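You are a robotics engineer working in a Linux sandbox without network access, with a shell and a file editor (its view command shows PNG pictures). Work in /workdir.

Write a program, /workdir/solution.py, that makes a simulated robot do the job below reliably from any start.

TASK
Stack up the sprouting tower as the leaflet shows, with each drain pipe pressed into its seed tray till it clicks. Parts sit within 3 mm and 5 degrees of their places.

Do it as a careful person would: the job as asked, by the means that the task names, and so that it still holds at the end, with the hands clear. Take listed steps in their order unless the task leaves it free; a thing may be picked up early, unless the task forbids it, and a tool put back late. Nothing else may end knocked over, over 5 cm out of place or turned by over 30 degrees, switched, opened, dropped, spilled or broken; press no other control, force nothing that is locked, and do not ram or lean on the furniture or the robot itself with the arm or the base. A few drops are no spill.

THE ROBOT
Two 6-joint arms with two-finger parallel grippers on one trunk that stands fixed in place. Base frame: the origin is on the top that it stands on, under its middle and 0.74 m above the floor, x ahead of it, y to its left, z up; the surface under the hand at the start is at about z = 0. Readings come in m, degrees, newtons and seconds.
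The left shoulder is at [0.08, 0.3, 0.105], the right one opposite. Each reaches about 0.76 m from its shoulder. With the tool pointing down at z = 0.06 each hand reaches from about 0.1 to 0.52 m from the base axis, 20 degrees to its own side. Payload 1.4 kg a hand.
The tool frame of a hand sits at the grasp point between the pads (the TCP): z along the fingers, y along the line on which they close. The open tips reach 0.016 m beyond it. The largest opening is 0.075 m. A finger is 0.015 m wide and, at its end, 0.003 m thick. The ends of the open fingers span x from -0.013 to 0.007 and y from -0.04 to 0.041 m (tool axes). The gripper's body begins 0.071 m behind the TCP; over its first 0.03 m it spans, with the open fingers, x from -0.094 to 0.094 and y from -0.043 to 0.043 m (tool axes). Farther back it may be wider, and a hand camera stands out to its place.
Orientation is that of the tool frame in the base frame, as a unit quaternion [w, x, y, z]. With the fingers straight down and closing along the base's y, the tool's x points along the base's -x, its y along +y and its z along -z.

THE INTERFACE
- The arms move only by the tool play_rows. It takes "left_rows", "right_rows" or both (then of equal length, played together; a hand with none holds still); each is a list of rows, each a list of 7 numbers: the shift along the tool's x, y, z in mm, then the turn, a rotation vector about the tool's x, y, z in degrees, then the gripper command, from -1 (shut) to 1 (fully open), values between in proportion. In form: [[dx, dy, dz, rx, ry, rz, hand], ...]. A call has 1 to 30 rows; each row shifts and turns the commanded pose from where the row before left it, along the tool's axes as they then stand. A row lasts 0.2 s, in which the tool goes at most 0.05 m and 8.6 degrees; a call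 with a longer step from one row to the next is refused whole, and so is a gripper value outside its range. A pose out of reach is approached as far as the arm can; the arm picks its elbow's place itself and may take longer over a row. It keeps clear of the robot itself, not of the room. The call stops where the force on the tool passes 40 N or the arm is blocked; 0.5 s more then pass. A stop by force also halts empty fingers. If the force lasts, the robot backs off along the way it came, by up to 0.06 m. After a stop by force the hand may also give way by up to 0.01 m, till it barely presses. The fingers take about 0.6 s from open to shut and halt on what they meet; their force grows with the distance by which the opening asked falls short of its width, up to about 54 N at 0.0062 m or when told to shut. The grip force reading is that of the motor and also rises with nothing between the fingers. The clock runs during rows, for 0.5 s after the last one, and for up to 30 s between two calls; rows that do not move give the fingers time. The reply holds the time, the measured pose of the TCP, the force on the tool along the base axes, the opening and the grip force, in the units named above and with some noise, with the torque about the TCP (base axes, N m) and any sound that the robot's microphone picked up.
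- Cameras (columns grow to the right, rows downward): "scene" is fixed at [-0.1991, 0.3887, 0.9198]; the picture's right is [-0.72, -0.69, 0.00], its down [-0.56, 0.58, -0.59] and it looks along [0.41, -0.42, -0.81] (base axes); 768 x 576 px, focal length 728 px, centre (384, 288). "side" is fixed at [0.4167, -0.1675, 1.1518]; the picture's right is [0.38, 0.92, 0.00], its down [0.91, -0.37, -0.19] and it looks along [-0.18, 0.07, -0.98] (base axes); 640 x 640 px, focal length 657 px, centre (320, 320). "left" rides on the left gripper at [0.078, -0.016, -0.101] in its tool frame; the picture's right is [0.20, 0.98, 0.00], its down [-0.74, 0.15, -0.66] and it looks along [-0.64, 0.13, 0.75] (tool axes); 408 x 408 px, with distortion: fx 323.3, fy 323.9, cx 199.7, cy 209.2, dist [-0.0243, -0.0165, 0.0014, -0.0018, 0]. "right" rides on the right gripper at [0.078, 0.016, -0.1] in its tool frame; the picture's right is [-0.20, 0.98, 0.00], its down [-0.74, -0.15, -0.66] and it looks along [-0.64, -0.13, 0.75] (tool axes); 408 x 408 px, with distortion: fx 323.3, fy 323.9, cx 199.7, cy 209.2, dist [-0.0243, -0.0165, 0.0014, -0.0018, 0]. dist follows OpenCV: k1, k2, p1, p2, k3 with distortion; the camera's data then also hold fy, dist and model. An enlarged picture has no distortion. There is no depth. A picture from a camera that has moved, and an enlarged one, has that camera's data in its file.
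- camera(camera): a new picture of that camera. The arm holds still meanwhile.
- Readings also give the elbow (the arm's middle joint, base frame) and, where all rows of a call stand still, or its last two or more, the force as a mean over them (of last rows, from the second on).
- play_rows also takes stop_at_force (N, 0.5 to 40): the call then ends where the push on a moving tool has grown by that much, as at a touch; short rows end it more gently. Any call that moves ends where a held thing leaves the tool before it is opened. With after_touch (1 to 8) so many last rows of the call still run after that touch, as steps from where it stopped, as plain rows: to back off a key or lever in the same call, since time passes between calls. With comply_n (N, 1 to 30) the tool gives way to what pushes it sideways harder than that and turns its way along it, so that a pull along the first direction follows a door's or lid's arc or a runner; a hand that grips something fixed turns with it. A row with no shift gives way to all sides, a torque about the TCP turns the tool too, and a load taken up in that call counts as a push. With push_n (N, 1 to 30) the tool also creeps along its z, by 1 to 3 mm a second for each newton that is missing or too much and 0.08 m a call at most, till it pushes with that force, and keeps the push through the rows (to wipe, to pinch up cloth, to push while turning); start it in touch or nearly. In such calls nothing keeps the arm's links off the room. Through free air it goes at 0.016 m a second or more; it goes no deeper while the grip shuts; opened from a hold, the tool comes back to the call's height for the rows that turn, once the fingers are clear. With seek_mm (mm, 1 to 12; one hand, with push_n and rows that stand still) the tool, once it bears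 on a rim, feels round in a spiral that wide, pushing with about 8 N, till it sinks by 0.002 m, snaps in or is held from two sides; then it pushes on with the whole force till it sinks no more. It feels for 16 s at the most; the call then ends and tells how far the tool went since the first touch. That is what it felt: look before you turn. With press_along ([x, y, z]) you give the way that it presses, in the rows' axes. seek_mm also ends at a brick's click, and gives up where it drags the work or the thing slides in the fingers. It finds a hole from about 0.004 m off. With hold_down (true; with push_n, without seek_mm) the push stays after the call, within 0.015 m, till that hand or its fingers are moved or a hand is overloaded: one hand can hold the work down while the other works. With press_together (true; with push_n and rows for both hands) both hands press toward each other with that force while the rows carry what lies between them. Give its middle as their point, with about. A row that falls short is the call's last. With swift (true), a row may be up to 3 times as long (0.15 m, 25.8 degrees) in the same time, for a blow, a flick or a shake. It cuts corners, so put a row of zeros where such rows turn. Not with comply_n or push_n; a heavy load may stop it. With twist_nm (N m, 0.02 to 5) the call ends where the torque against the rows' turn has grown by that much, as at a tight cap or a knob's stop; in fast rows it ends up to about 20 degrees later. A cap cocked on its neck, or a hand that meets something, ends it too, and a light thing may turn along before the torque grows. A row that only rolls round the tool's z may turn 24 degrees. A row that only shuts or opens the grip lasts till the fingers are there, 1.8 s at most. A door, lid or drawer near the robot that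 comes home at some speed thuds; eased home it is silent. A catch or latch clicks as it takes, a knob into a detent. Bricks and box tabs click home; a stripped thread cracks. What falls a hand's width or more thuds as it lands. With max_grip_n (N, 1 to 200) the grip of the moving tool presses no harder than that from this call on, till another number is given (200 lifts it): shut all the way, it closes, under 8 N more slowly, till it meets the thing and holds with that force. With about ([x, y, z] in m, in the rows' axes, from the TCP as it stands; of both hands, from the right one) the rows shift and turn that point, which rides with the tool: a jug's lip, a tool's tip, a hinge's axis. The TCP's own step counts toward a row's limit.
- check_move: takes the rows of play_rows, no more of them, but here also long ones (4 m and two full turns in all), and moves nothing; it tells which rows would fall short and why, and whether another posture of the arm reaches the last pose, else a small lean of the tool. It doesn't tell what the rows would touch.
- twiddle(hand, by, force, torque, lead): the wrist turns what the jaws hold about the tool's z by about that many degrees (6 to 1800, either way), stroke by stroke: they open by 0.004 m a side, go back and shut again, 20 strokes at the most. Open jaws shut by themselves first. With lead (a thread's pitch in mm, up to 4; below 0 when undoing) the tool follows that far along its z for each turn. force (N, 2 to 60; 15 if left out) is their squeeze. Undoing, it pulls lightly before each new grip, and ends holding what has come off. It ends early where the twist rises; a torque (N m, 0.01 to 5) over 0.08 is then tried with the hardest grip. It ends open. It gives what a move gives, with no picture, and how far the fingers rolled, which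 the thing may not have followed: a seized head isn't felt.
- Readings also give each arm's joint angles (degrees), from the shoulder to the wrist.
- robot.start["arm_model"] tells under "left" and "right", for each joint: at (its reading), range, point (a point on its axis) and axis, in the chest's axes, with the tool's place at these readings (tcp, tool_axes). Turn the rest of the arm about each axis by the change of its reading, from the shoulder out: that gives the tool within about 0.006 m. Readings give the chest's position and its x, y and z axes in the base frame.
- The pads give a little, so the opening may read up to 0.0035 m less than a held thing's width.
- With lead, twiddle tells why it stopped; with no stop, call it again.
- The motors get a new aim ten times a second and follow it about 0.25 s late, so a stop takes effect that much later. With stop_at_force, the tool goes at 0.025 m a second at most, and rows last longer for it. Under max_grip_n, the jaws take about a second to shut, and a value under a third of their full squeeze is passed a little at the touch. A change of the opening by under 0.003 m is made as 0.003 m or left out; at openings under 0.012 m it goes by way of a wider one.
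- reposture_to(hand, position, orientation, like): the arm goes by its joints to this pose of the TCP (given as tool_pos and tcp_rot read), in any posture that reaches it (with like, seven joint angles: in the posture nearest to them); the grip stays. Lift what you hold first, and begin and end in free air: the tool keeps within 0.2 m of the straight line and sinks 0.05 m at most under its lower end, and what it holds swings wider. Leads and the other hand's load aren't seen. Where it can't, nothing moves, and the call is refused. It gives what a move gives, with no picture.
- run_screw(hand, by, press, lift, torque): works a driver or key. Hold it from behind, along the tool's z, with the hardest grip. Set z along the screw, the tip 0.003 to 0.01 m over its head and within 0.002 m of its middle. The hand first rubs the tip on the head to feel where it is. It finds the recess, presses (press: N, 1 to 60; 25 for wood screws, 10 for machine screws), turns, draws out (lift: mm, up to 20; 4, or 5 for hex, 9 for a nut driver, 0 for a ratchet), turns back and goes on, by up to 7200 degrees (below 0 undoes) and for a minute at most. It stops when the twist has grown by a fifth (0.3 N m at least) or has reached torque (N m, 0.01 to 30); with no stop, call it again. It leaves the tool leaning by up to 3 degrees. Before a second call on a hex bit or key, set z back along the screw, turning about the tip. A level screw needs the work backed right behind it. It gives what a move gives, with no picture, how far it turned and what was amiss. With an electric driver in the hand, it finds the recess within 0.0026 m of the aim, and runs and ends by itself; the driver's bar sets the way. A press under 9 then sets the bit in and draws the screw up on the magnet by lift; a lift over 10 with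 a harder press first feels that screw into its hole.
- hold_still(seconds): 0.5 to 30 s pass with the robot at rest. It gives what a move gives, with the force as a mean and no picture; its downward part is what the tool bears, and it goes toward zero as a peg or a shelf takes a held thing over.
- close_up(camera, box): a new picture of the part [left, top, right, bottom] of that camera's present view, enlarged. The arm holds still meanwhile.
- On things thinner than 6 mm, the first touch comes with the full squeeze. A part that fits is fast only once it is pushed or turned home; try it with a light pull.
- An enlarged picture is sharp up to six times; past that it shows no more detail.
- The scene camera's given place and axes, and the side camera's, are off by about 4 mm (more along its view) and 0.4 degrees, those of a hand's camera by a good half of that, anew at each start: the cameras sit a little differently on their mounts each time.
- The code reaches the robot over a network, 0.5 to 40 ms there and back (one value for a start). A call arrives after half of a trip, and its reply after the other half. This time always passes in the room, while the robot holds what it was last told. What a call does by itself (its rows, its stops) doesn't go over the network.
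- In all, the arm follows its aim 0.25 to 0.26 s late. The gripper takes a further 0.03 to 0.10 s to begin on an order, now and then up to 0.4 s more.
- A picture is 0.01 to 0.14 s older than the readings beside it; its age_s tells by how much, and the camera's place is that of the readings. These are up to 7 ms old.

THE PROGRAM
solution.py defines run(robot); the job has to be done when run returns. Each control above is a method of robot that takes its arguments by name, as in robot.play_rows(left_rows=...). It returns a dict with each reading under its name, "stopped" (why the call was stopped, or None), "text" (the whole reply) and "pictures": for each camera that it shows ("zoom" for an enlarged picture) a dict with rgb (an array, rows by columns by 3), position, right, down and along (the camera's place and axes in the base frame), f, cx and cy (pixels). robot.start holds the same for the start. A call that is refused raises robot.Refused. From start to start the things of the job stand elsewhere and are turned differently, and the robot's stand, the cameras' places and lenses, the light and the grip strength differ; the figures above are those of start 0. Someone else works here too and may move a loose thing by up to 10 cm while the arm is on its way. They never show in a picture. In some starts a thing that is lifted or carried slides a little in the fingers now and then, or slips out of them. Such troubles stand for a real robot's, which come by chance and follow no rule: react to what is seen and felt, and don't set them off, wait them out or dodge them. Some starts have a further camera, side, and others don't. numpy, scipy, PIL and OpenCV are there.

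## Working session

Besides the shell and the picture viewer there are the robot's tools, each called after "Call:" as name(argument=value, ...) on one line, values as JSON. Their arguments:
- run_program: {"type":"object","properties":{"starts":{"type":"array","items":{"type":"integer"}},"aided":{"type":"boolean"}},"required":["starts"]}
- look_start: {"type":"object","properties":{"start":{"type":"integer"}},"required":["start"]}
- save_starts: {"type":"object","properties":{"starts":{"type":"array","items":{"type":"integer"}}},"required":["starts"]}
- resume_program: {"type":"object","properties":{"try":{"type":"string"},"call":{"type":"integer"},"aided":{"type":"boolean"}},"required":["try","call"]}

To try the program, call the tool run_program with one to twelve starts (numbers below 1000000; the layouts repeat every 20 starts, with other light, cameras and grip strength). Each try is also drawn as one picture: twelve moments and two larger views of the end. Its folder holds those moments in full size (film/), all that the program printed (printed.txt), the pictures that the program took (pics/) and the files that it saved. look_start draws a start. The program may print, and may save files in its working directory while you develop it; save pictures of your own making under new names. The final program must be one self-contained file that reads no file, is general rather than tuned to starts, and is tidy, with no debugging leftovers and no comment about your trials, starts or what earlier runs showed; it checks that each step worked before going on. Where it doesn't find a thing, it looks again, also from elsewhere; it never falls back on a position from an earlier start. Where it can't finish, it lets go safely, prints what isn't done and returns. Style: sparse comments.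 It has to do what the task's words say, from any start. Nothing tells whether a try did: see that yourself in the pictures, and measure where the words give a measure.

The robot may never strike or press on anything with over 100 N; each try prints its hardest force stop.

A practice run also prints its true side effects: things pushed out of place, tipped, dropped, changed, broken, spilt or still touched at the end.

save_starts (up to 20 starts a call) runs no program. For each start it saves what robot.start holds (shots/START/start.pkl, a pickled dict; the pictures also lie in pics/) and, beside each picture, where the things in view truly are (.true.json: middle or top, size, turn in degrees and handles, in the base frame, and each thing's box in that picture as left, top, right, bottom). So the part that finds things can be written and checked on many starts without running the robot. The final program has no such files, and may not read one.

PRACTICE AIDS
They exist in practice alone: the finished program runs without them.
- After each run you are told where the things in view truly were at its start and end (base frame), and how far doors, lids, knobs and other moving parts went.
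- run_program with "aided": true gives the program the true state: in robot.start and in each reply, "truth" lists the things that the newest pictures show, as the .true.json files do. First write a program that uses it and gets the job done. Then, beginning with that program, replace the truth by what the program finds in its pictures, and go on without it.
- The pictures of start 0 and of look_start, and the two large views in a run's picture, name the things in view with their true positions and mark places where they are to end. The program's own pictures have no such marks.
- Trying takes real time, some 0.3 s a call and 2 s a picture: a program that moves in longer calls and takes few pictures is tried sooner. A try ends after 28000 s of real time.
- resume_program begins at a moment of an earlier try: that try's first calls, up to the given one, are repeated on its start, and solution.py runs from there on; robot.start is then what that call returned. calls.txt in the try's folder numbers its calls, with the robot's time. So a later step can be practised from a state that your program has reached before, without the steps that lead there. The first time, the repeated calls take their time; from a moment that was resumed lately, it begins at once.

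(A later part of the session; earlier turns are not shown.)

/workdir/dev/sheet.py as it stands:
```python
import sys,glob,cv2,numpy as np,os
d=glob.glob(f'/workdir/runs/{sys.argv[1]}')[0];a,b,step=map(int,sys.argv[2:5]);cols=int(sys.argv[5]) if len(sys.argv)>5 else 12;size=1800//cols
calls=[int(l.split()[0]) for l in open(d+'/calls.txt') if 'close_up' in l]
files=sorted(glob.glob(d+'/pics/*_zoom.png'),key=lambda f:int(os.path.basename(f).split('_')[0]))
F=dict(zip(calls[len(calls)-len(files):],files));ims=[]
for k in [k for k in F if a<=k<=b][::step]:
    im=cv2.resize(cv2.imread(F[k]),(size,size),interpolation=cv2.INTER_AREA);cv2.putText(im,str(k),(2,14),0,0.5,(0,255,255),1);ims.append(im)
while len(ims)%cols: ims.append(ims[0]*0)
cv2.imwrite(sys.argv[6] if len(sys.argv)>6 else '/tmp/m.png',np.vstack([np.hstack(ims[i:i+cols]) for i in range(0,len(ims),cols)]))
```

View /tmp/a.png

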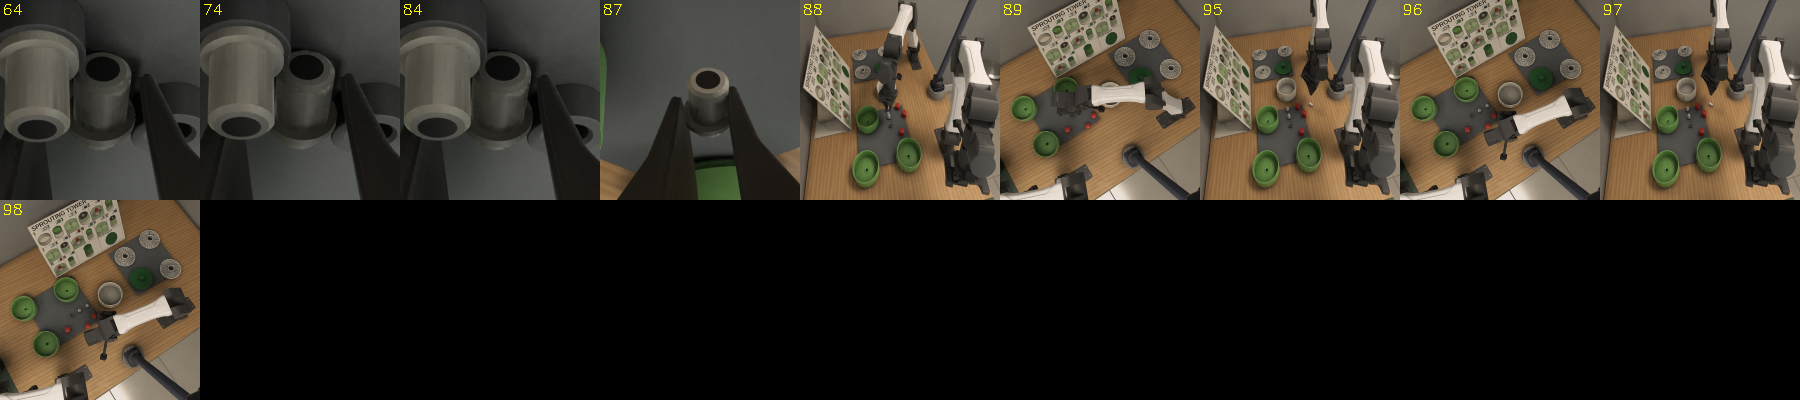

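View /tmp/b.png

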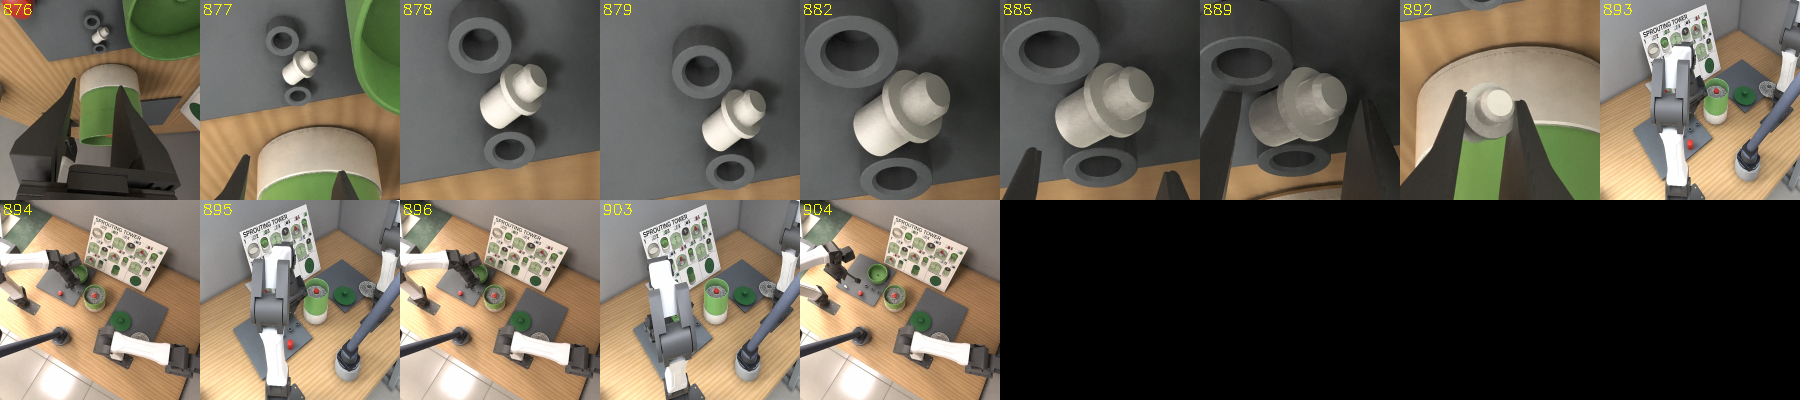

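Call:
run_program(starts=[284,285,286,287,288,289,290,291,299,319])

```text
start 284: the program ran to its end; ended at 1044 s after 1024 calls; force stops 0; side effects: none; picture: runs/036_start284/film.png
truly, at the start (base frame, m): sprouter basin middle [0.318, -0.132, 0.023], turned -29.0 degrees; seed tray middle [0.306, 0.222, 0.032], turned -174.0 degrees; seed mesh middle [0.397, -0.296, 0.017], turned -88.0 degrees; siphon bell middle [0.26, 0.087, 0.022], turned -90.0 degrees; seed tray middle [0.49, 0.214, 0.03], turned -62.0 degrees; seed mesh middle [0.423, -0.475, 0.017], turned -58.0 degrees; siphon bell middle [0.26, 0.043, 0.022], turned -90.0 degrees; seed tray middle [0.437, 0.043, 0.032], turned -90.0 degrees; seed mesh middle [0.248, -0.514, 0.016], turned 83.0 degrees; siphon bell middle [0.26, -0.001, 0.022], turned -90.0 degrees; sprouter lid middle [0.236, -0.324, 0.024], turned -162.0 degrees; drain pipe middle [0.222, 0.051, 0.01], turned 151.0 degrees; drain pipe middle [0.335, 0.133, 0.015], turned 131.0 degrees; drain pipe middle [0.32, -0.001, 0.022], turned -90.0 degrees; sprouting tower mesh board middle [0.327, -0.37, 0.004], turned -88.0 degrees; sprouting tower tray board middle [0.365, 0.115, 0.009], turned -90.0 degrees
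truly, at the end (base frame, m): sprouter basin middle [0.318, -0.132, 0.023], turned -29.0 degrees; seed tray middle [0.318, -0.132, 0.062], turned 146.0 degrees; seed mesh middle [0.318, -0.132, 0.059], turned -58.0 degrees; siphon bell middle [0.318, -0.132, 0.144], turned -132.0 degrees; seed tray middle [0.318, -0.131, 0.142], turned -162.0 degrees; seed mesh middle [0.318, -0.131, 0.139], turned -8.0 degrees; siphon bell middle [0.317, -0.131, 0.104], turned -120.0 degrees; seed tray middle [0.318, -0.131, 0.102], turned -109.0 degrees; seed mesh middle [0.317, -0.131, 0.099], turned 163.0 degrees; siphon bell middle [0.318, -0.132, 0.064], turned -120.0 degrees; sprouter lid middle [0.317, -0.132, 0.174], turned -162.0 degrees; drain pipe middle [0.318, -0.131, 0.139], turned 174.0 degrees; drain pipe middle [0.318, -0.131, 0.099], turned 58.0 degrees; drain pipe middle [0.318, -0.132, 0.059], turned -169.0 degrees; sprouting tower mesh board middle [0.327, -0.37, 0.004], turned -88.0 degrees; address label middle [0.3, 0.54, 0.075], turned -90.0 degrees

start 285: the program ran to its end; ended at 1103 s after 1066 calls; force stops 0; side effects: none; picture: runs/036_start285/film.png
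truly, at the start (base frame, m): sprouter basin middle [0.365, -0.12, 0.023], turned -42.0 degrees; seed tray middle [0.266, 0.244, 0.03], turned -78.0 degrees; seed mesh middle [0.407, -0.302, 0.017], turned -88.0 degrees; siphon bell middle [0.293, 0.105, 0.022], turned 75.0 degrees; seed tray middle [0.473, 0.193, 0.032], turned -96.0 degrees; seed mesh middle [0.461, -0.496, 0.017], turned 39.0 degrees; siphon bell middle [0.26, 0.043, 0.022], turned -90.0 degrees; seed tray middle [0.437, 0.043, 0.032], turned -90.0 degrees; seed mesh middle [0.266, -0.47, 0.017], turned 88.0 degrees; siphon bell middle [0.26, -0.001, 0.022], turned -90.0 degrees; sprouter lid middle [0.23, -0.315, 0.024], turned -12.0 degrees; drain pipe middle [0.337, 0.08, 0.015], turned -34.0 degrees; drain pipe middle [0.202, 0.153, 0.007], turned -117.0 degrees; drain pipe middle [0.348, 0.119, 0.015], turned -88.0 degrees; sprouting tower mesh board middle [0.338, -0.377, 0.004], turned -88.0 degrees; sprouting tower tray board middle [0.365, 0.115, 0.009], turned -90.0 degrees
truly, at the end (base frame, m): sprouter basin middle [0.365, -0.12, 0.023], turned -42.0 degrees; seed tray middle [0.364, -0.121, 0.062], turned -117.0 degrees; seed mesh middle [0.364, -0.121, 0.059], turned -57.0 degrees; siphon bell middle [0.364, -0.12, 0.144], turned 55.0 degrees; seed tray middle [0.365, -0.12, 0.102], turned -99.0 degrees; seed mesh middle [0.364, -0.119, 0.139], turned 90.0 degrees; siphon bell middle [0.364, -0.12, 0.104], turned -121.0 degrees; seed tray middle [0.364, -0.119, 0.142], turned -99.0 degrees; seed mesh middle [0.364, -0.12, 0.099], turned 158.0 degrees; siphon bell middle [0.364, -0.121, 0.064], turned -119.0 degrees; sprouter lid middle [0.365, -0.12, 0.174], turned 58.0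 degrees; drain pipe middle [0.364, -0.121, 0.059], turned 130.0 degrees; drain pipe middle [0.364, -0.119, 0.139], turned -152.0 degrees; drain pipe middle [0.365, -0.12, 0.099], turned 157.0 degrees; sprouting tower mesh board middle [0.338, -0.377, 0.004], turned -88.0 degrees
Setback: the pipe lies otherwise than thought
Setback: the pipe is not where it was

start 286: the program ran to its end; ended at 988 s after 961 calls; force stops 0; side effects: none; picture: runs/036_start286/film.png
truly, at the start (base frame, m): sprouter basin middle [0.295, -0.127, 0.023], turned -82.0 degrees; seed tray middle [0.299, 0.228, 0.032], turned -111.0 degrees; seed mesh middle [0.437, -0.303, 0.017], turned -90.0 degrees; siphon bell middle [0.239, 0.092, 0.022], turned -157.0 degrees; seed tray middle [0.496, 0.225, 0.029], turned 162.0 degrees; seed mesh middle [0.477, -0.459, 0.017], turned 145.0 degrees; siphon bell middle [0.26, 0.043, 0.022], turned -90.0 degrees; seed tray middle [0.437, 0.043, 0.032], turned -90.0 degrees; seed mesh middle [0.278, -0.513, 0.017], turned -47.0 degrees; siphon bell middle [0.26, -0.001, 0.022], turned -90.0 degrees; sprouter lid middle [0.283, -0.344, 0.024], turned -106.0 degrees; drain pipe middle [0.32, 0.087, 0.022], turned -90.0 degrees; drain pipe middle [0.32, 0.043, 0.022], turned -90.0 degrees; drain pipe middle [0.351, -0.009, 0.015], turned -32.0 degrees; sprouting tower mesh board middle [0.365, -0.375, 0.004], turned -90.0 degrees; sprouting tower tray board middle [0.365, 0.115, 0.009], turned -90.0 degrees
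truly, at the end (base frame, m): sprouter basin middle [0.295, -0.127, 0.023], turned -82.0 degrees; seed tray middle [0.295, -0.127, 0.062], turned -134.0 degrees; seed mesh middle [0.296, -0.127, 0.059], turned -50.0 degrees; siphon bell middle [0.295, -0.127, 0.144], turned 173.0 degrees; seed tray middle [0.295, -0.127, 0.142], turned 42.0 degrees; seed mesh middle [0.295, -0.128, 0.139], turned -156.0 degrees; siphon bell middle [0.295, -0.126, 0.104], turned -110.0 degrees; seed tray middle [0.295, -0.126, 0.102], turned -121.0 degrees; seed mesh middle [0.295, -0.126, 0.099], turned 33.0 degrees; siphon bell middle [0.296, -0.127, 0.064], turned -110.0 degrees; sprouter lid middle [0.295, -0.128, 0.174], turned -56.0 degrees; drain pipe middle [0.295, -0.126, 0.099], turned -140.0 degrees; drain pipe middle [0.295, -0.127, 0.059], turned -171.0 degrees; drain pipe middle [0.295, -0.127, 0.139], turned 153.0 degrees; sprouting tower mesh board middle [0.365, -0.375, 0.004], turned -90.0 degrees
Setback: the pipe is not where it was

start 287: the program ran to its end; ended at 1087 s after 1102 calls; force stops 0; side effects: none; picture: runs/036_start287/film.png
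truly, at the start (base frame, m): sprouter basin middle [0.339, -0.11, 0.023], turned -88.0 degrees; seed tray middle [0.27, 0.186, 0.032], turned -107.0 degrees; seed mesh middle [0.423, -0.293, 0.017], turned -87.0 degrees; siphon bell middle [0.26, 0.087, 0.022], turned -90.0 degrees; seed tray middle [0.476, 0.223, 0.03], turned -64.0 degrees; seed mesh middle [0.428, -0.467, 0.017], turned -91.0 degrees; siphon bell middle [0.26, 0.043, 0.022], turned -90.0 degrees; seed tray middle [0.437, 0.043, 0.032], turned -90.0 degrees; seed mesh middle [0.238, -0.491, 0.017], turned -104.0 degrees; siphon bell middle [0.196, 0.065, 0.013], turned 82.0 degrees; sprouter lid middle [0.28, -0.3, 0.024], turned -87.0 degrees; drain pipe middle [0.32, 0.087, 0.022], turned -90.0 degrees; drain pipe middle [0.337, 0.032, 0.015], turned -62.0 degrees; drain pipe middle [0.32, -0.001, 0.022], turned -90.0 degrees; sprouting tower mesh board middle [0.355, -0.368, 0.004], turned -87.0 degrees; sprouting tower tray board middle [0.365, 0.115, 0.009], turned -90.0 degrees
truly, at the end (base frame, m): sprouter basin middle [0.339, -0.11, 0.023], turned -88.0 degrees; seed tray middle [0.338, -0.109, 0.062], turned -147.0 degrees; seed mesh middle [0.339, -0.109, 0.099], turned -57.0 degrees; siphon bell middle [0.339, -0.11, 0.104], turned -110.0 degrees; seed tray middle [0.338, -0.11, 0.142], turned 175.0 degrees; seed mesh middle [0.338, -0.11, 0.139], turned -40.0 degrees; siphon bell middle [0.339, -0.109, 0.064], turned -121.0 degrees; seed tray middle [0.339, -0.11, 0.102], turned -80.0 degrees; seed mesh middle [0.339, -0.108, 0.059], turned -35.0 degrees; siphon bell middle [0.338, -0.11, 0.144], turned -86.0 degrees; sprouter lid middle [0.339, -0.11, 0.174], turned -56.0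 degrees; drain pipe middle [0.339, -0.11, 0.099], turned -133.0 degrees; drain pipe middle [0.338, -0.11, 0.139], turned 45.0 degrees; drain pipe middle [0.338, -0.109, 0.059], turned -132.0 degrees; pepper relish jar middle [0.097, 0.535, 0.022], turned -99.0 degrees; plum jam jar middle [0.179, 0.615, 0.022], turned -90.0 degrees

start 288: the program ran to its end; ended at 1138 s after 1165 calls; force stops 0; side effects: none; picture: runs/036_start288/film.png
truly, at the start (base frame, m): sprouter basin middle [0.344, -0.181, 0.023], turned -120.0 degrees; seed tray middle [0.263, 0.17, 0.031], turned -56.0 degrees; seed mesh middle [0.405, -0.387, 0.017], turned 64.0 degrees; siphon bell middle [0.392, 0.108, 0.022], turned 85.0 degrees; seed tray middle [0.508, 0.136, 0.031], turned -93.0 degrees; seed mesh middle [0.446, -0.547, 0.017], turned 143.0 degrees; siphon bell middle [0.26, -0.007, 0.022], turned -90.0 degrees; seed tray middle [0.437, -0.007, 0.032], turned -90.0 degrees; seed mesh middle [0.221, -0.56, 0.016], turned 18.0 degrees; siphon bell middle [0.233, -0.051, 0.022], turned -120.0 degrees; sprouter lid middle [0.238, -0.386, 0.024], turned -40.0 degrees; drain pipe middle [0.296, -0.032, 0.015], turned -172.0 degrees; drain pipe middle [0.209, -0.036, 0.007], turned -21.0 degrees; drain pipe middle [0.338, -0.033, 0.015], turned 179.0 degrees; sprouting tower mesh board middle [0.356, -0.436, 0.004], turned -90.0 degrees; label feeder middle [0.326, 0.49, 0.038], turned -90.0 degrees
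truly, at the end (base frame, m): sprouter basin middle [0.344, -0.181, 0.023], turned -120.0 degrees; seed tray middle [0.344, -0.181, 0.062], turned -128.0 degrees; seed mesh middle [0.345, -0.181, 0.099], turned 89.0 degrees; siphon bell middle [0.345, -0.182, 0.144], turned 56.0 degrees; seed tray middle [0.346, -0.181, 0.142], turned 159.0 degrees; seed mesh middle [0.345, -0.181, 0.139], turned -167.0 degrees; siphon bell middle [0.345, -0.181, 0.104], turned -120.0 degrees; seed tray middle [0.345, -0.181, 0.102], turned -112.0 degrees; seed mesh middle [0.344, -0.18, 0.059], turned 109.0 degrees; siphon bell middle [0.344, -0.18, 0.064], turned -143.0 degrees; sprouter lid middle [0.345, -0.181, 0.174], turned 20.0 degrees; drain pipe middle [0.344, -0.181, 0.059], turned 7.0 degrees; drain pipe middle [0.345, -0.181, 0.099], turned -119.0 degrees; drain pipe middle [0.346, -0.181, 0.139], turned 112.0 degrees; address label middle [0.3, 0.49, 0.075], turned -90.0 degrees; label feeder middle [0.326, 0.49, 0.038], turned -90.0 degrees
Setback: the tray can't be seen in the fingers
Setback: the tray lies otherwise than thought

start 289: the program ran to its end; ended at 1149 s after 1093 calls; force stops 0; side effects: none; picture: runs/036_start289/film.png
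truly, at the start (base frame, m): sprouter basin middle [0.328, -0.061, 0.023], turned -80.0 degrees; seed tray middle [0.224, 0.268, 0.029], turned -122.0 degrees; seed mesh middle [0.427, -0.239, 0.017], turned -89.0 degrees; siphon bell middle [0.26, 0.137, 0.022], turned -90.0 degrees; seed tray middle [0.444, 0.276, 0.032], turned -106.0 degrees; seed mesh middle [0.41, -0.433, 0.017], turned 7.0 degrees; siphon bell middle [0.233, 0.092, 0.022], turned -68.0 degrees; seed tray middle [0.437, 0.093, 0.032], turned -90.0 degrees; seed mesh middle [0.229, -0.43, 0.017], turned -122.0 degrees; siphon bell middle [0.267, 0.043, 0.022], turned 158.0 degrees; sprouter lid middle [0.283, -0.241, 0.024], turned -89.0 degrees; drain pipe middle [0.352, 0.11, 0.015], turned -111.0 degrees; drain pipe middle [0.32, 0.093, 0.022], turned -90.0 degrees; drain pipe middle [0.32, 0.049, 0.022], turned -90.0 degrees; sprouting tower mesh board middle [0.356, -0.312, 0.004], turned -89.0 degrees; sprouting tower tray board middle [0.365, 0.165, 0.009], turned -90.0 degrees
truly, at the end (base frame, m): sprouter basin middle [0.328, -0.061, 0.023], turned -80.0 degrees; seed tray middle [0.328, -0.061, 0.062], turned -160.0 degrees; seed mesh middle [0.329, -0.061, 0.099], turned -60.0 degrees; siphon bell middle [0.328, -0.062, 0.144], turned -110.0 degrees; seed tray middle [0.329, -0.061, 0.142], turned 154.0 degrees; seed mesh middle [0.328, -0.062, 0.139], turned 65.0 degrees; siphon bell middle [0.328, -0.061, 0.104], turned -88.0 degrees; seed tray middle [0.329, -0.061, 0.102], turned -91.0 degrees; seed mesh middle [0.327, -0.061, 0.059], turned -42.0 degrees; siphon bell middle [0.328, -0.061, 0.064], turned 109.0 degrees; sprouter lid middle [0.329, -0.06, 0.174],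 turned -59.0 degrees; drain pipe middle [0.329, -0.061, 0.099], turned -69.0 degrees; drain pipe middle [0.328, -0.061, 0.059], turned -110.0 degrees; drain pipe middle [0.329, -0.061, 0.139], turned 90.0 degrees; label feeder middle [0.326, 0.59, 0.038], turned -90.0 degrees; sprouting tower mesh board middle [0.356, -0.312, 0.004], turned -89.0 degrees
Setback: the fingers did not get round the pipe
Setback: the pipe can't be seen in the fingers

start 290: the program ran to its end; ended at 1083 s after 1041 calls; force stops 0; side effects: none; picture: runs/036_start290/film.png
truly, at the start (base frame, m): sprouter basin middle [0.321, -0.118, 0.023], turned 58.0 degrees; seed tray middle [0.232, 0.251, 0.029], turned -159.0 degrees; seed mesh middle [0.437, -0.303, 0.017], turned -90.0 degrees; siphon bell middle [0.276, 0.11, 0.022], turned -133.0 degrees; seed tray middle [0.492, 0.23, 0.029], turned 133.0 degrees; seed mesh middle [0.488, -0.491, 0.017], turned 162.0 degrees; siphon bell middle [0.26, 0.043, 0.022], turned -90.0 degrees; seed tray middle [0.437, 0.043, 0.032], turned -90.0 degrees; seed mesh middle [0.283, -0.504, 0.017], turned 38.0 degrees; siphon bell middle [0.26, -0.001, 0.022], turned -90.0 degrees; sprouter lid middle [0.245, -0.335, 0.024], turned 60.0 degrees; drain pipe middle [0.295, 0.058, 0.015], turned -121.0 degrees; drain pipe middle [0.339, 0.045, 0.015], turned -38.0 degrees; drain pipe middle [0.219, 0.156, 0.012], turned 172.0 degrees; sprouting tower mesh board middle [0.365, -0.375, 0.004], turned -90.0 degrees; sprouting tower tray board middle [0.365, 0.115, 0.009], turned -90.0 degrees
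truly, at the end (base frame, m): sprouter basin middle [0.321, -0.118, 0.023], turned 58.0 degrees; seed tray middle [0.321, -0.118, 0.062], turned 162.0 degrees; seed mesh middle [0.322, -0.118, 0.099], turned -50.0 degrees; siphon bell middle [0.322, -0.117, 0.144], turned -153.0 degrees; seed tray middle [0.322, -0.117, 0.142], turned 21.0 degrees; seed mesh middle [0.323, -0.117, 0.139], turned -128.0 degrees; siphon bell middle [0.321, -0.118, 0.104], turned -110.0 degrees; seed tray middle [0.321, -0.118, 0.102], turned -72.0 degrees; seed mesh middle [0.322, -0.118, 0.059], turned 118.0 degrees; siphon bell middle [0.322, -0.118, 0.064], turned -120.0 degrees; sprouter lid middle [0.322, -0.118, 0.174], turned 130.0 degrees; drain pipe middle [0.321, -0.118, 0.099], turned 154.0 degrees; drain pipe middle [0.322, -0.117, 0.139], turned -14.0 degrees; drain pipe middle [0.321, -0.118, 0.059], turned -110.0 degrees; berry jam jar middle [0.179, 0.535, 0.022], turned -81.0 degrees; address label middle [0.3, 0.54, 0.075], turned -90.0 degrees

start 291: the program ran to its end; ended at 1064 s after 1031 calls; force stops 0; side effects: none; picture: runs/036_start291/film.png
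truly, at the start (base frame, m): sprouter basin middle [0.318, -0.169, 0.023], turned 111.0 degrees; seed tray middle [0.247, 0.199, 0.032], turned 9.0 degrees; seed mesh middle [0.384, -0.346, 0.017], turned -92.0 degrees; siphon bell middle [0.23, 0.055, 0.022], turned -81.0 degrees; seed tray middle [0.387, 0.137, 0.032], turned -90.0 degrees; seed mesh middle [0.385, -0.539, 0.017], turned -51.0 degrees; siphon bell middle [0.269, 0.103, 0.022], turned -64.0 degrees; seed tray middle [0.387, -0.007, 0.032], turned -90.0 degrees; seed mesh middle [0.236, -0.485, 0.017], turned -92.0 degrees; siphon bell middle [0.22, -0.027, 0.022], turned -96.0 degrees; sprouter lid middle [0.24, -0.341, 0.024], turned -92.0 degrees; drain pipe middle [0.294, 0.059, 0.016], turned 129.0 degrees; drain pipe middle [0.17, -0.029, 0.007], turned 152.0 degrees; drain pipe middle [0.288, -0.059, 0.016], turned -142.0 degrees; sprouting tower mesh board middle [0.31, -0.415, 0.004], turned -92.0 degrees; sprouting tower leaflet middle [0.573, -0.178, 0.133], turned -90.0 degrees
truly, at the end (base frame, m): sprouter basin middle [0.318, -0.169, 0.023], turned 111.0 degrees; seed tray middle [0.319, -0.169, 0.102], turned -31.0 degrees; seed mesh middle [0.318, -0.169, 0.059], turned -51.0 degrees; siphon bell middle [0.318, -0.169, 0.104], turned -110.0 degrees; seed tray middle [0.318, -0.169, 0.062], turned -121.0 degrees; seed mesh middle [0.318, -0.168, 0.139], turned 19.0 degrees; siphon bell middle [0.317, -0.168, 0.144], turned -94.0 degrees; seed tray middle [0.318, -0.168, 0.142], turned -101.0 degrees; seed mesh middle [0.318, -0.169, 0.099], turned -12.0 degrees; siphon bell middle [0.318, -0.169, 0.064], turned -114.0 degrees; sprouter lid middle [0.319, -0.169, 0.174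], turned -22.0 degrees; drain pipe middle [0.318, -0.169, 0.059], turned 20.0 degrees; drain pipe middle [0.318, -0.168, 0.139], turned -90.0 degrees; drain pipe middle [0.319, -0.169, 0.099], turned 22.0 degrees; plum jam jar middle [0.129, 0.565, 0.022], turned -90.0 degrees; address label middle [0.25, 0.49, 0.075], turned -90.0 degrees
Setback: no free path for the left arm
Setback: no free path for the left arm

start 299: the program ran to its end; ended at 1089 s after 1038 calls; force stops 0; side effects: none; picture: runs/036_start299/film.png
truly, at the start (base frame, m): sprouter basin middle [0.304, -0.128, 0.023], turned -80.0 degrees; seed tray middle [0.277, 0.262, 0.03], turned 179.0 degrees; seed mesh middle [0.418, -0.282, 0.017], turned -100.0 degrees; siphon bell middle [0.276, 0.122, 0.022], turned 67.0 degrees; seed tray middle [0.486, 0.252, 0.029], turned 72.0 degrees; seed mesh middle [0.475, -0.52, 0.016], turned -47.0 degrees; siphon bell middle [0.26, 0.043, 0.022], turned -90.0 degrees; seed tray middle [0.437, 0.043, 0.032], turned -90.0 degrees; seed mesh middle [0.251, -0.459, 0.017], turned 27.0 degrees; siphon bell middle [0.26, -0.001, 0.022], turned -90.0 degrees; sprouter lid middle [0.222, -0.293, 0.023], turned -171.0 degrees; drain pipe middle [0.345, 0.127, 0.015], turned 96.0 degrees; drain pipe middle [0.357, 0.08, 0.015], turned -4.0 degrees; drain pipe middle [0.306, -0.013, 0.015], turned -147.0 degrees; sprouting tower mesh board middle [0.365, -0.375, 0.004], turned -90.0 degrees; sprouting tower tray board middle [0.365, 0.115, 0.009], turned -90.0 degrees
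truly, at the end (base frame, m): sprouter basin middle [0.304, -0.128, 0.023], turned -80.0 degrees; seed tray middle [0.304, -0.128, 0.102], turned 141.0 degrees; seed mesh middle [0.305, -0.128, 0.059], turned -60.0 degrees; siphon bell middle [0.303, -0.128, 0.144], turned 48.0 degrees; seed tray middle [0.303, -0.129, 0.142], turned -28.0 degrees; seed mesh middle [0.303, -0.128, 0.139], turned 25.0 degrees; siphon bell middle [0.304, -0.129, 0.104], turned -110.0 degrees; seed tray middle [0.305, -0.128, 0.062], turned -110.0 degrees; seed mesh middle [0.304, -0.128, 0.099], turned 108.0 degrees; siphon bell middle [0.305, -0.127, 0.064], turned -110.0 degrees; sprouter lid middle [0.303, -0.129, 0.174], turned -101.0 degrees; drain pipe middle [0.303, -0.129, 0.139], turned -3.0 degrees; drain pipe middle [0.304, -0.128, 0.099], turned 118.0 degrees; drain pipe middle [0.305, -0.128, 0.059], turned 66.0 degrees; lemon curd jar middle [0.015, 0.535, 0.022], turned -90.0 degrees; address label middle [0.3, 0.54, 0.075], turned -90.0 degrees
Setback: the pipe is not where it was

start 319: the program ran to its end; ended at 1089 s after 1002 calls; force stops 0; side effects: none; picture: runs/036_start319/film.png
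truly, at the start (base frame, m): sprouter basin middle [0.304, -0.128, 0.023], turned -80.0 degrees; seed tray middle [0.277, 0.262, 0.03], turned 179.0 degrees; seed mesh middle [0.418, -0.282, 0.017], turned -100.0 degrees; siphon bell middle [0.276, 0.122, 0.022], turned 67.0 degrees; seed tray middle [0.486, 0.252, 0.029], turned 72.0 degrees; seed mesh middle [0.475, -0.52, 0.016], turned -47.0 degrees; siphon bell middle [0.26, 0.043, 0.022], turned -90.0 degrees; seed tray middle [0.437, 0.043, 0.032], turned -90.0 degrees; seed mesh middle [0.251, -0.459, 0.017], turned 27.0 degrees; siphon bell middle [0.26, -0.001, 0.022], turned -90.0 degrees; sprouter lid middle [0.222, -0.293, 0.023], turned -171.0 degrees; drain pipe middle [0.345, 0.127, 0.015], turned 96.0 degrees; drain pipe middle [0.357, 0.08, 0.015], turned -4.0 degrees; drain pipe middle [0.306, -0.013, 0.015], turned -147.0 degrees; sprouting tower mesh board middle [0.365, -0.375, 0.004], turned -90.0 degrees; sprouting tower tray board middle [0.365, 0.115, 0.009], turned -90.0 degrees
truly, at the end (base frame, m): sprouter basin middle [0.304, -0.128, 0.023], turned -80.0 degrees; seed tray middle [0.305, -0.128, 0.102], turned 140.0 degrees; seed mesh middle [0.303, -0.128, 0.059], turned -60.0 degrees; siphon bell middle [0.305, -0.128, 0.144], turned 47.0 degrees; seed tray middle [0.305, -0.128, 0.142], turned -36.0 degrees; seed mesh middle [0.305, -0.128, 0.139], turned 32.0 degrees; siphon bell middle [0.304, -0.129, 0.104], turned -110.0 degrees; seed tray middle [0.304, -0.128, 0.062], turned -119.0 degrees; seed mesh middle [0.304, -0.129, 0.099], turned 108.0 degrees; siphon bell middle [0.304, -0.127, 0.064], turned -110.0 degrees; sprouter lid middle [0.305, -0.127, 0.174],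 turned -101.0 degrees; drain pipe middle [0.305, -0.128, 0.099], turned 53.0 degrees; drain pipe middle [0.305, -0.128, 0.139], turned 121.0 degrees; drain pipe middle [0.304, -0.128, 0.059], turned 115.0 degrees; pepper relish jar middle [0.097, 0.535, 0.022], turned -99.0 degrees; berry jam jar middle [0.179, 0.535, 0.022], turned -81.0 degrees
```

```bash
cd /workdir && cmp solution.py dev/final_v3.py && cmp solution.py runs/036_start319/solution.py && echo same; python3 dev/sheet.py 036_start288 30 900 3 18 /tmp/a.png; python3 dev/sheet.py 036_start289 30 900 3 18 /tmp/b.png
```

```text
same
```

View /tmp/a.png

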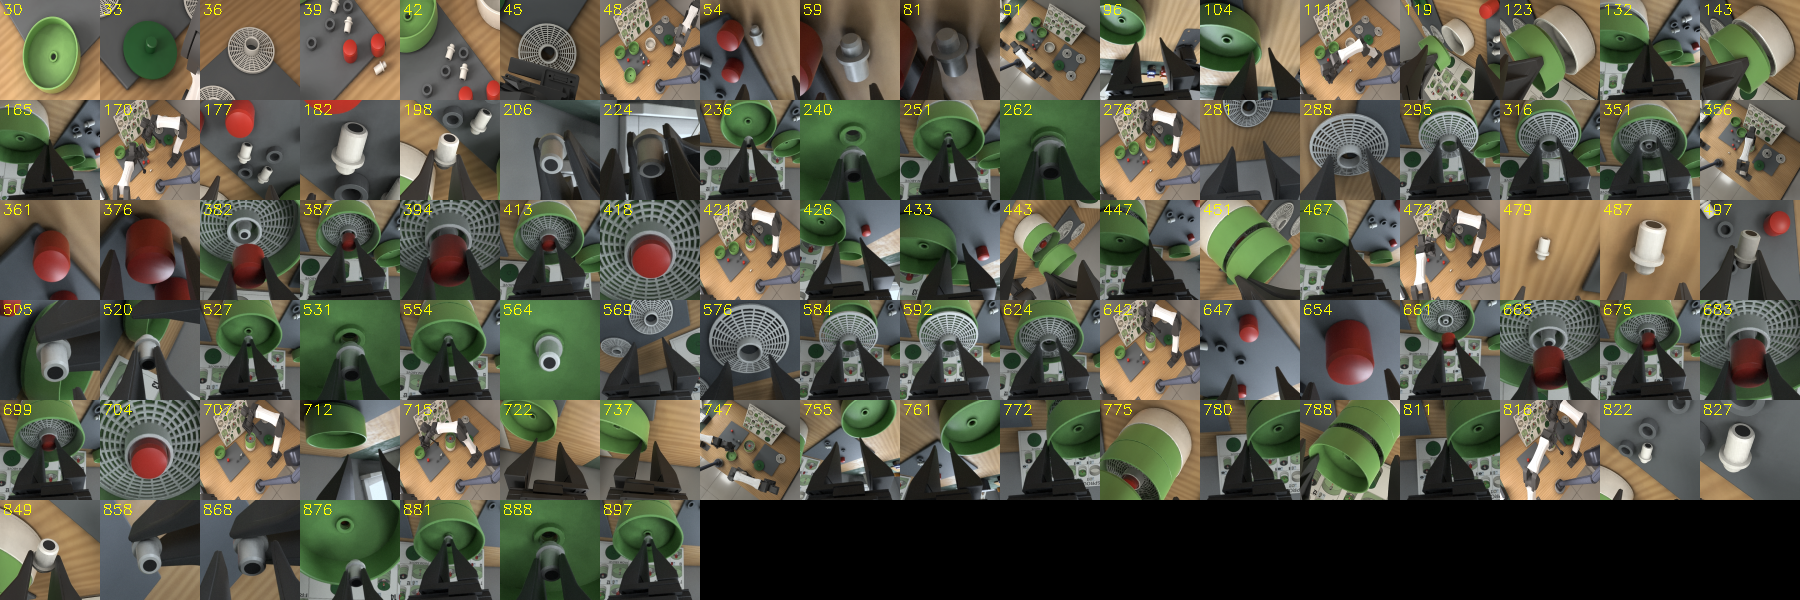

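View /tmp/b.png

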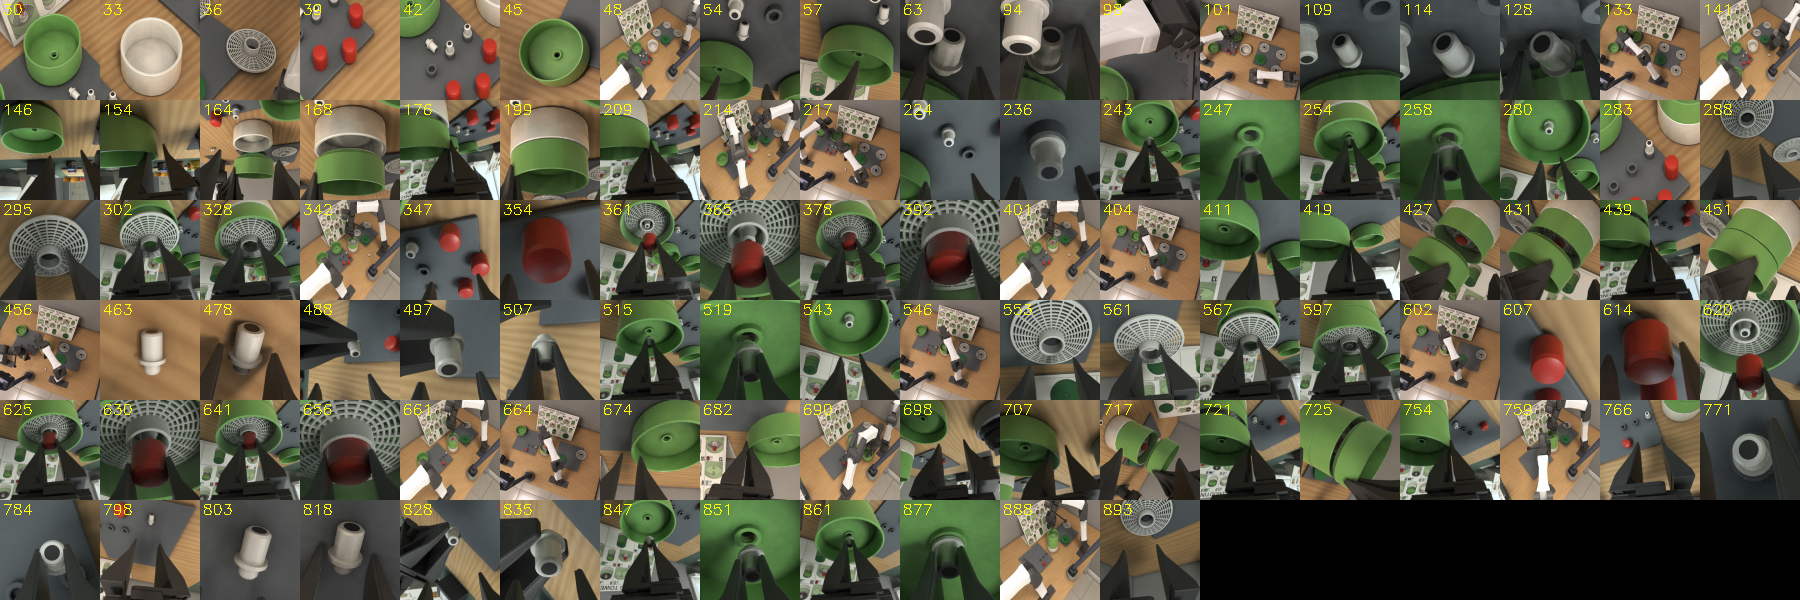

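```bash
cd /workdir && python3 dev/sheet.py 036_start288 94 122 1 10 /tmp/a.png; python3 dev/sheet.py 036_start289 94 142 1 10 /tmp/b.png; python3 - <<'EOF'
import cv2,numpy as np
cv2.imwrite('/tmp/m.png',np.vstack([cv2.imread('/tmp/a.png'),cv2.imread('/tmp/b.png')]))
EOF
cat runs/035_*/printed.txt runs/036_*/printed.txt | sort | uniq -c; grep -l Setback runs/035_*/printed.txt runs/036_*/printed.txt | wc -l
```

```text
      4 Setback: no free path for the left arm
      1 Setback: the bell is not where it was
      1 Setback: the bell lies otherwise than thought
      1 Setback: the fingers did not get round the bell
      1 Setback: the fingers did not get round the pipe
      3 Setback: the pipe can't be seen in the fingers
      4 Setback: the pipe is not where it was
      6 Setback: the pipe lies otherwise than thought
      1 Setback: the tray can't be seen in the fingers
      1 Setback: the tray lies otherwise than thought
11
```

View /tmp/m.png

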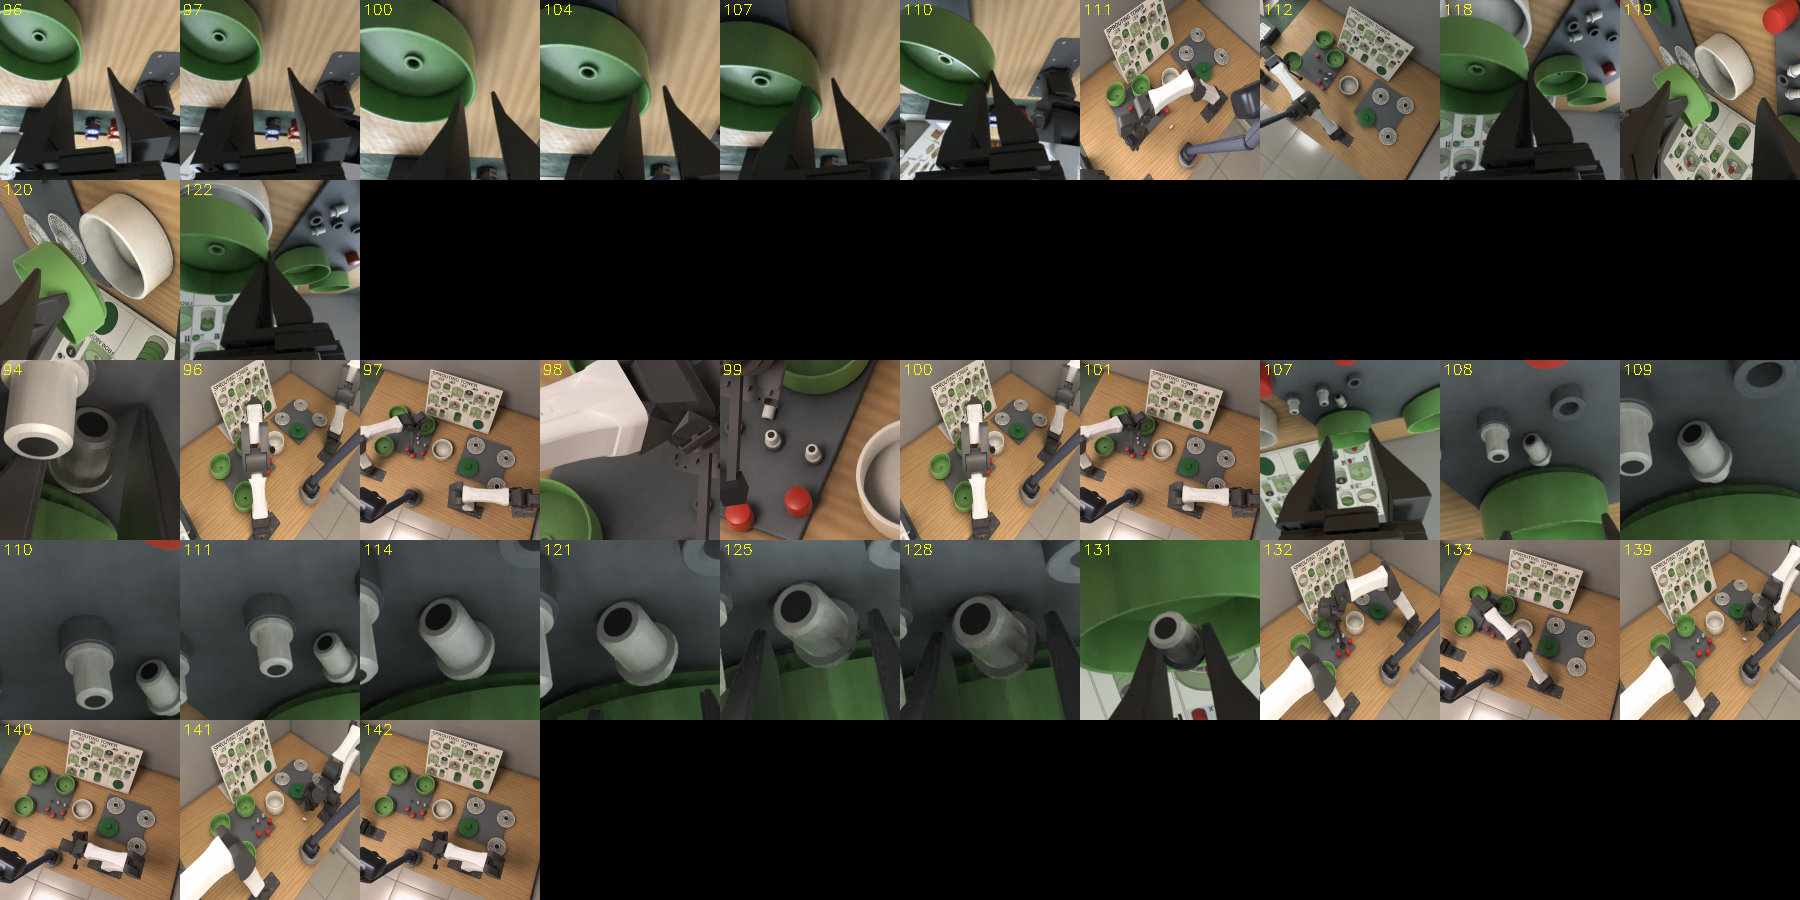

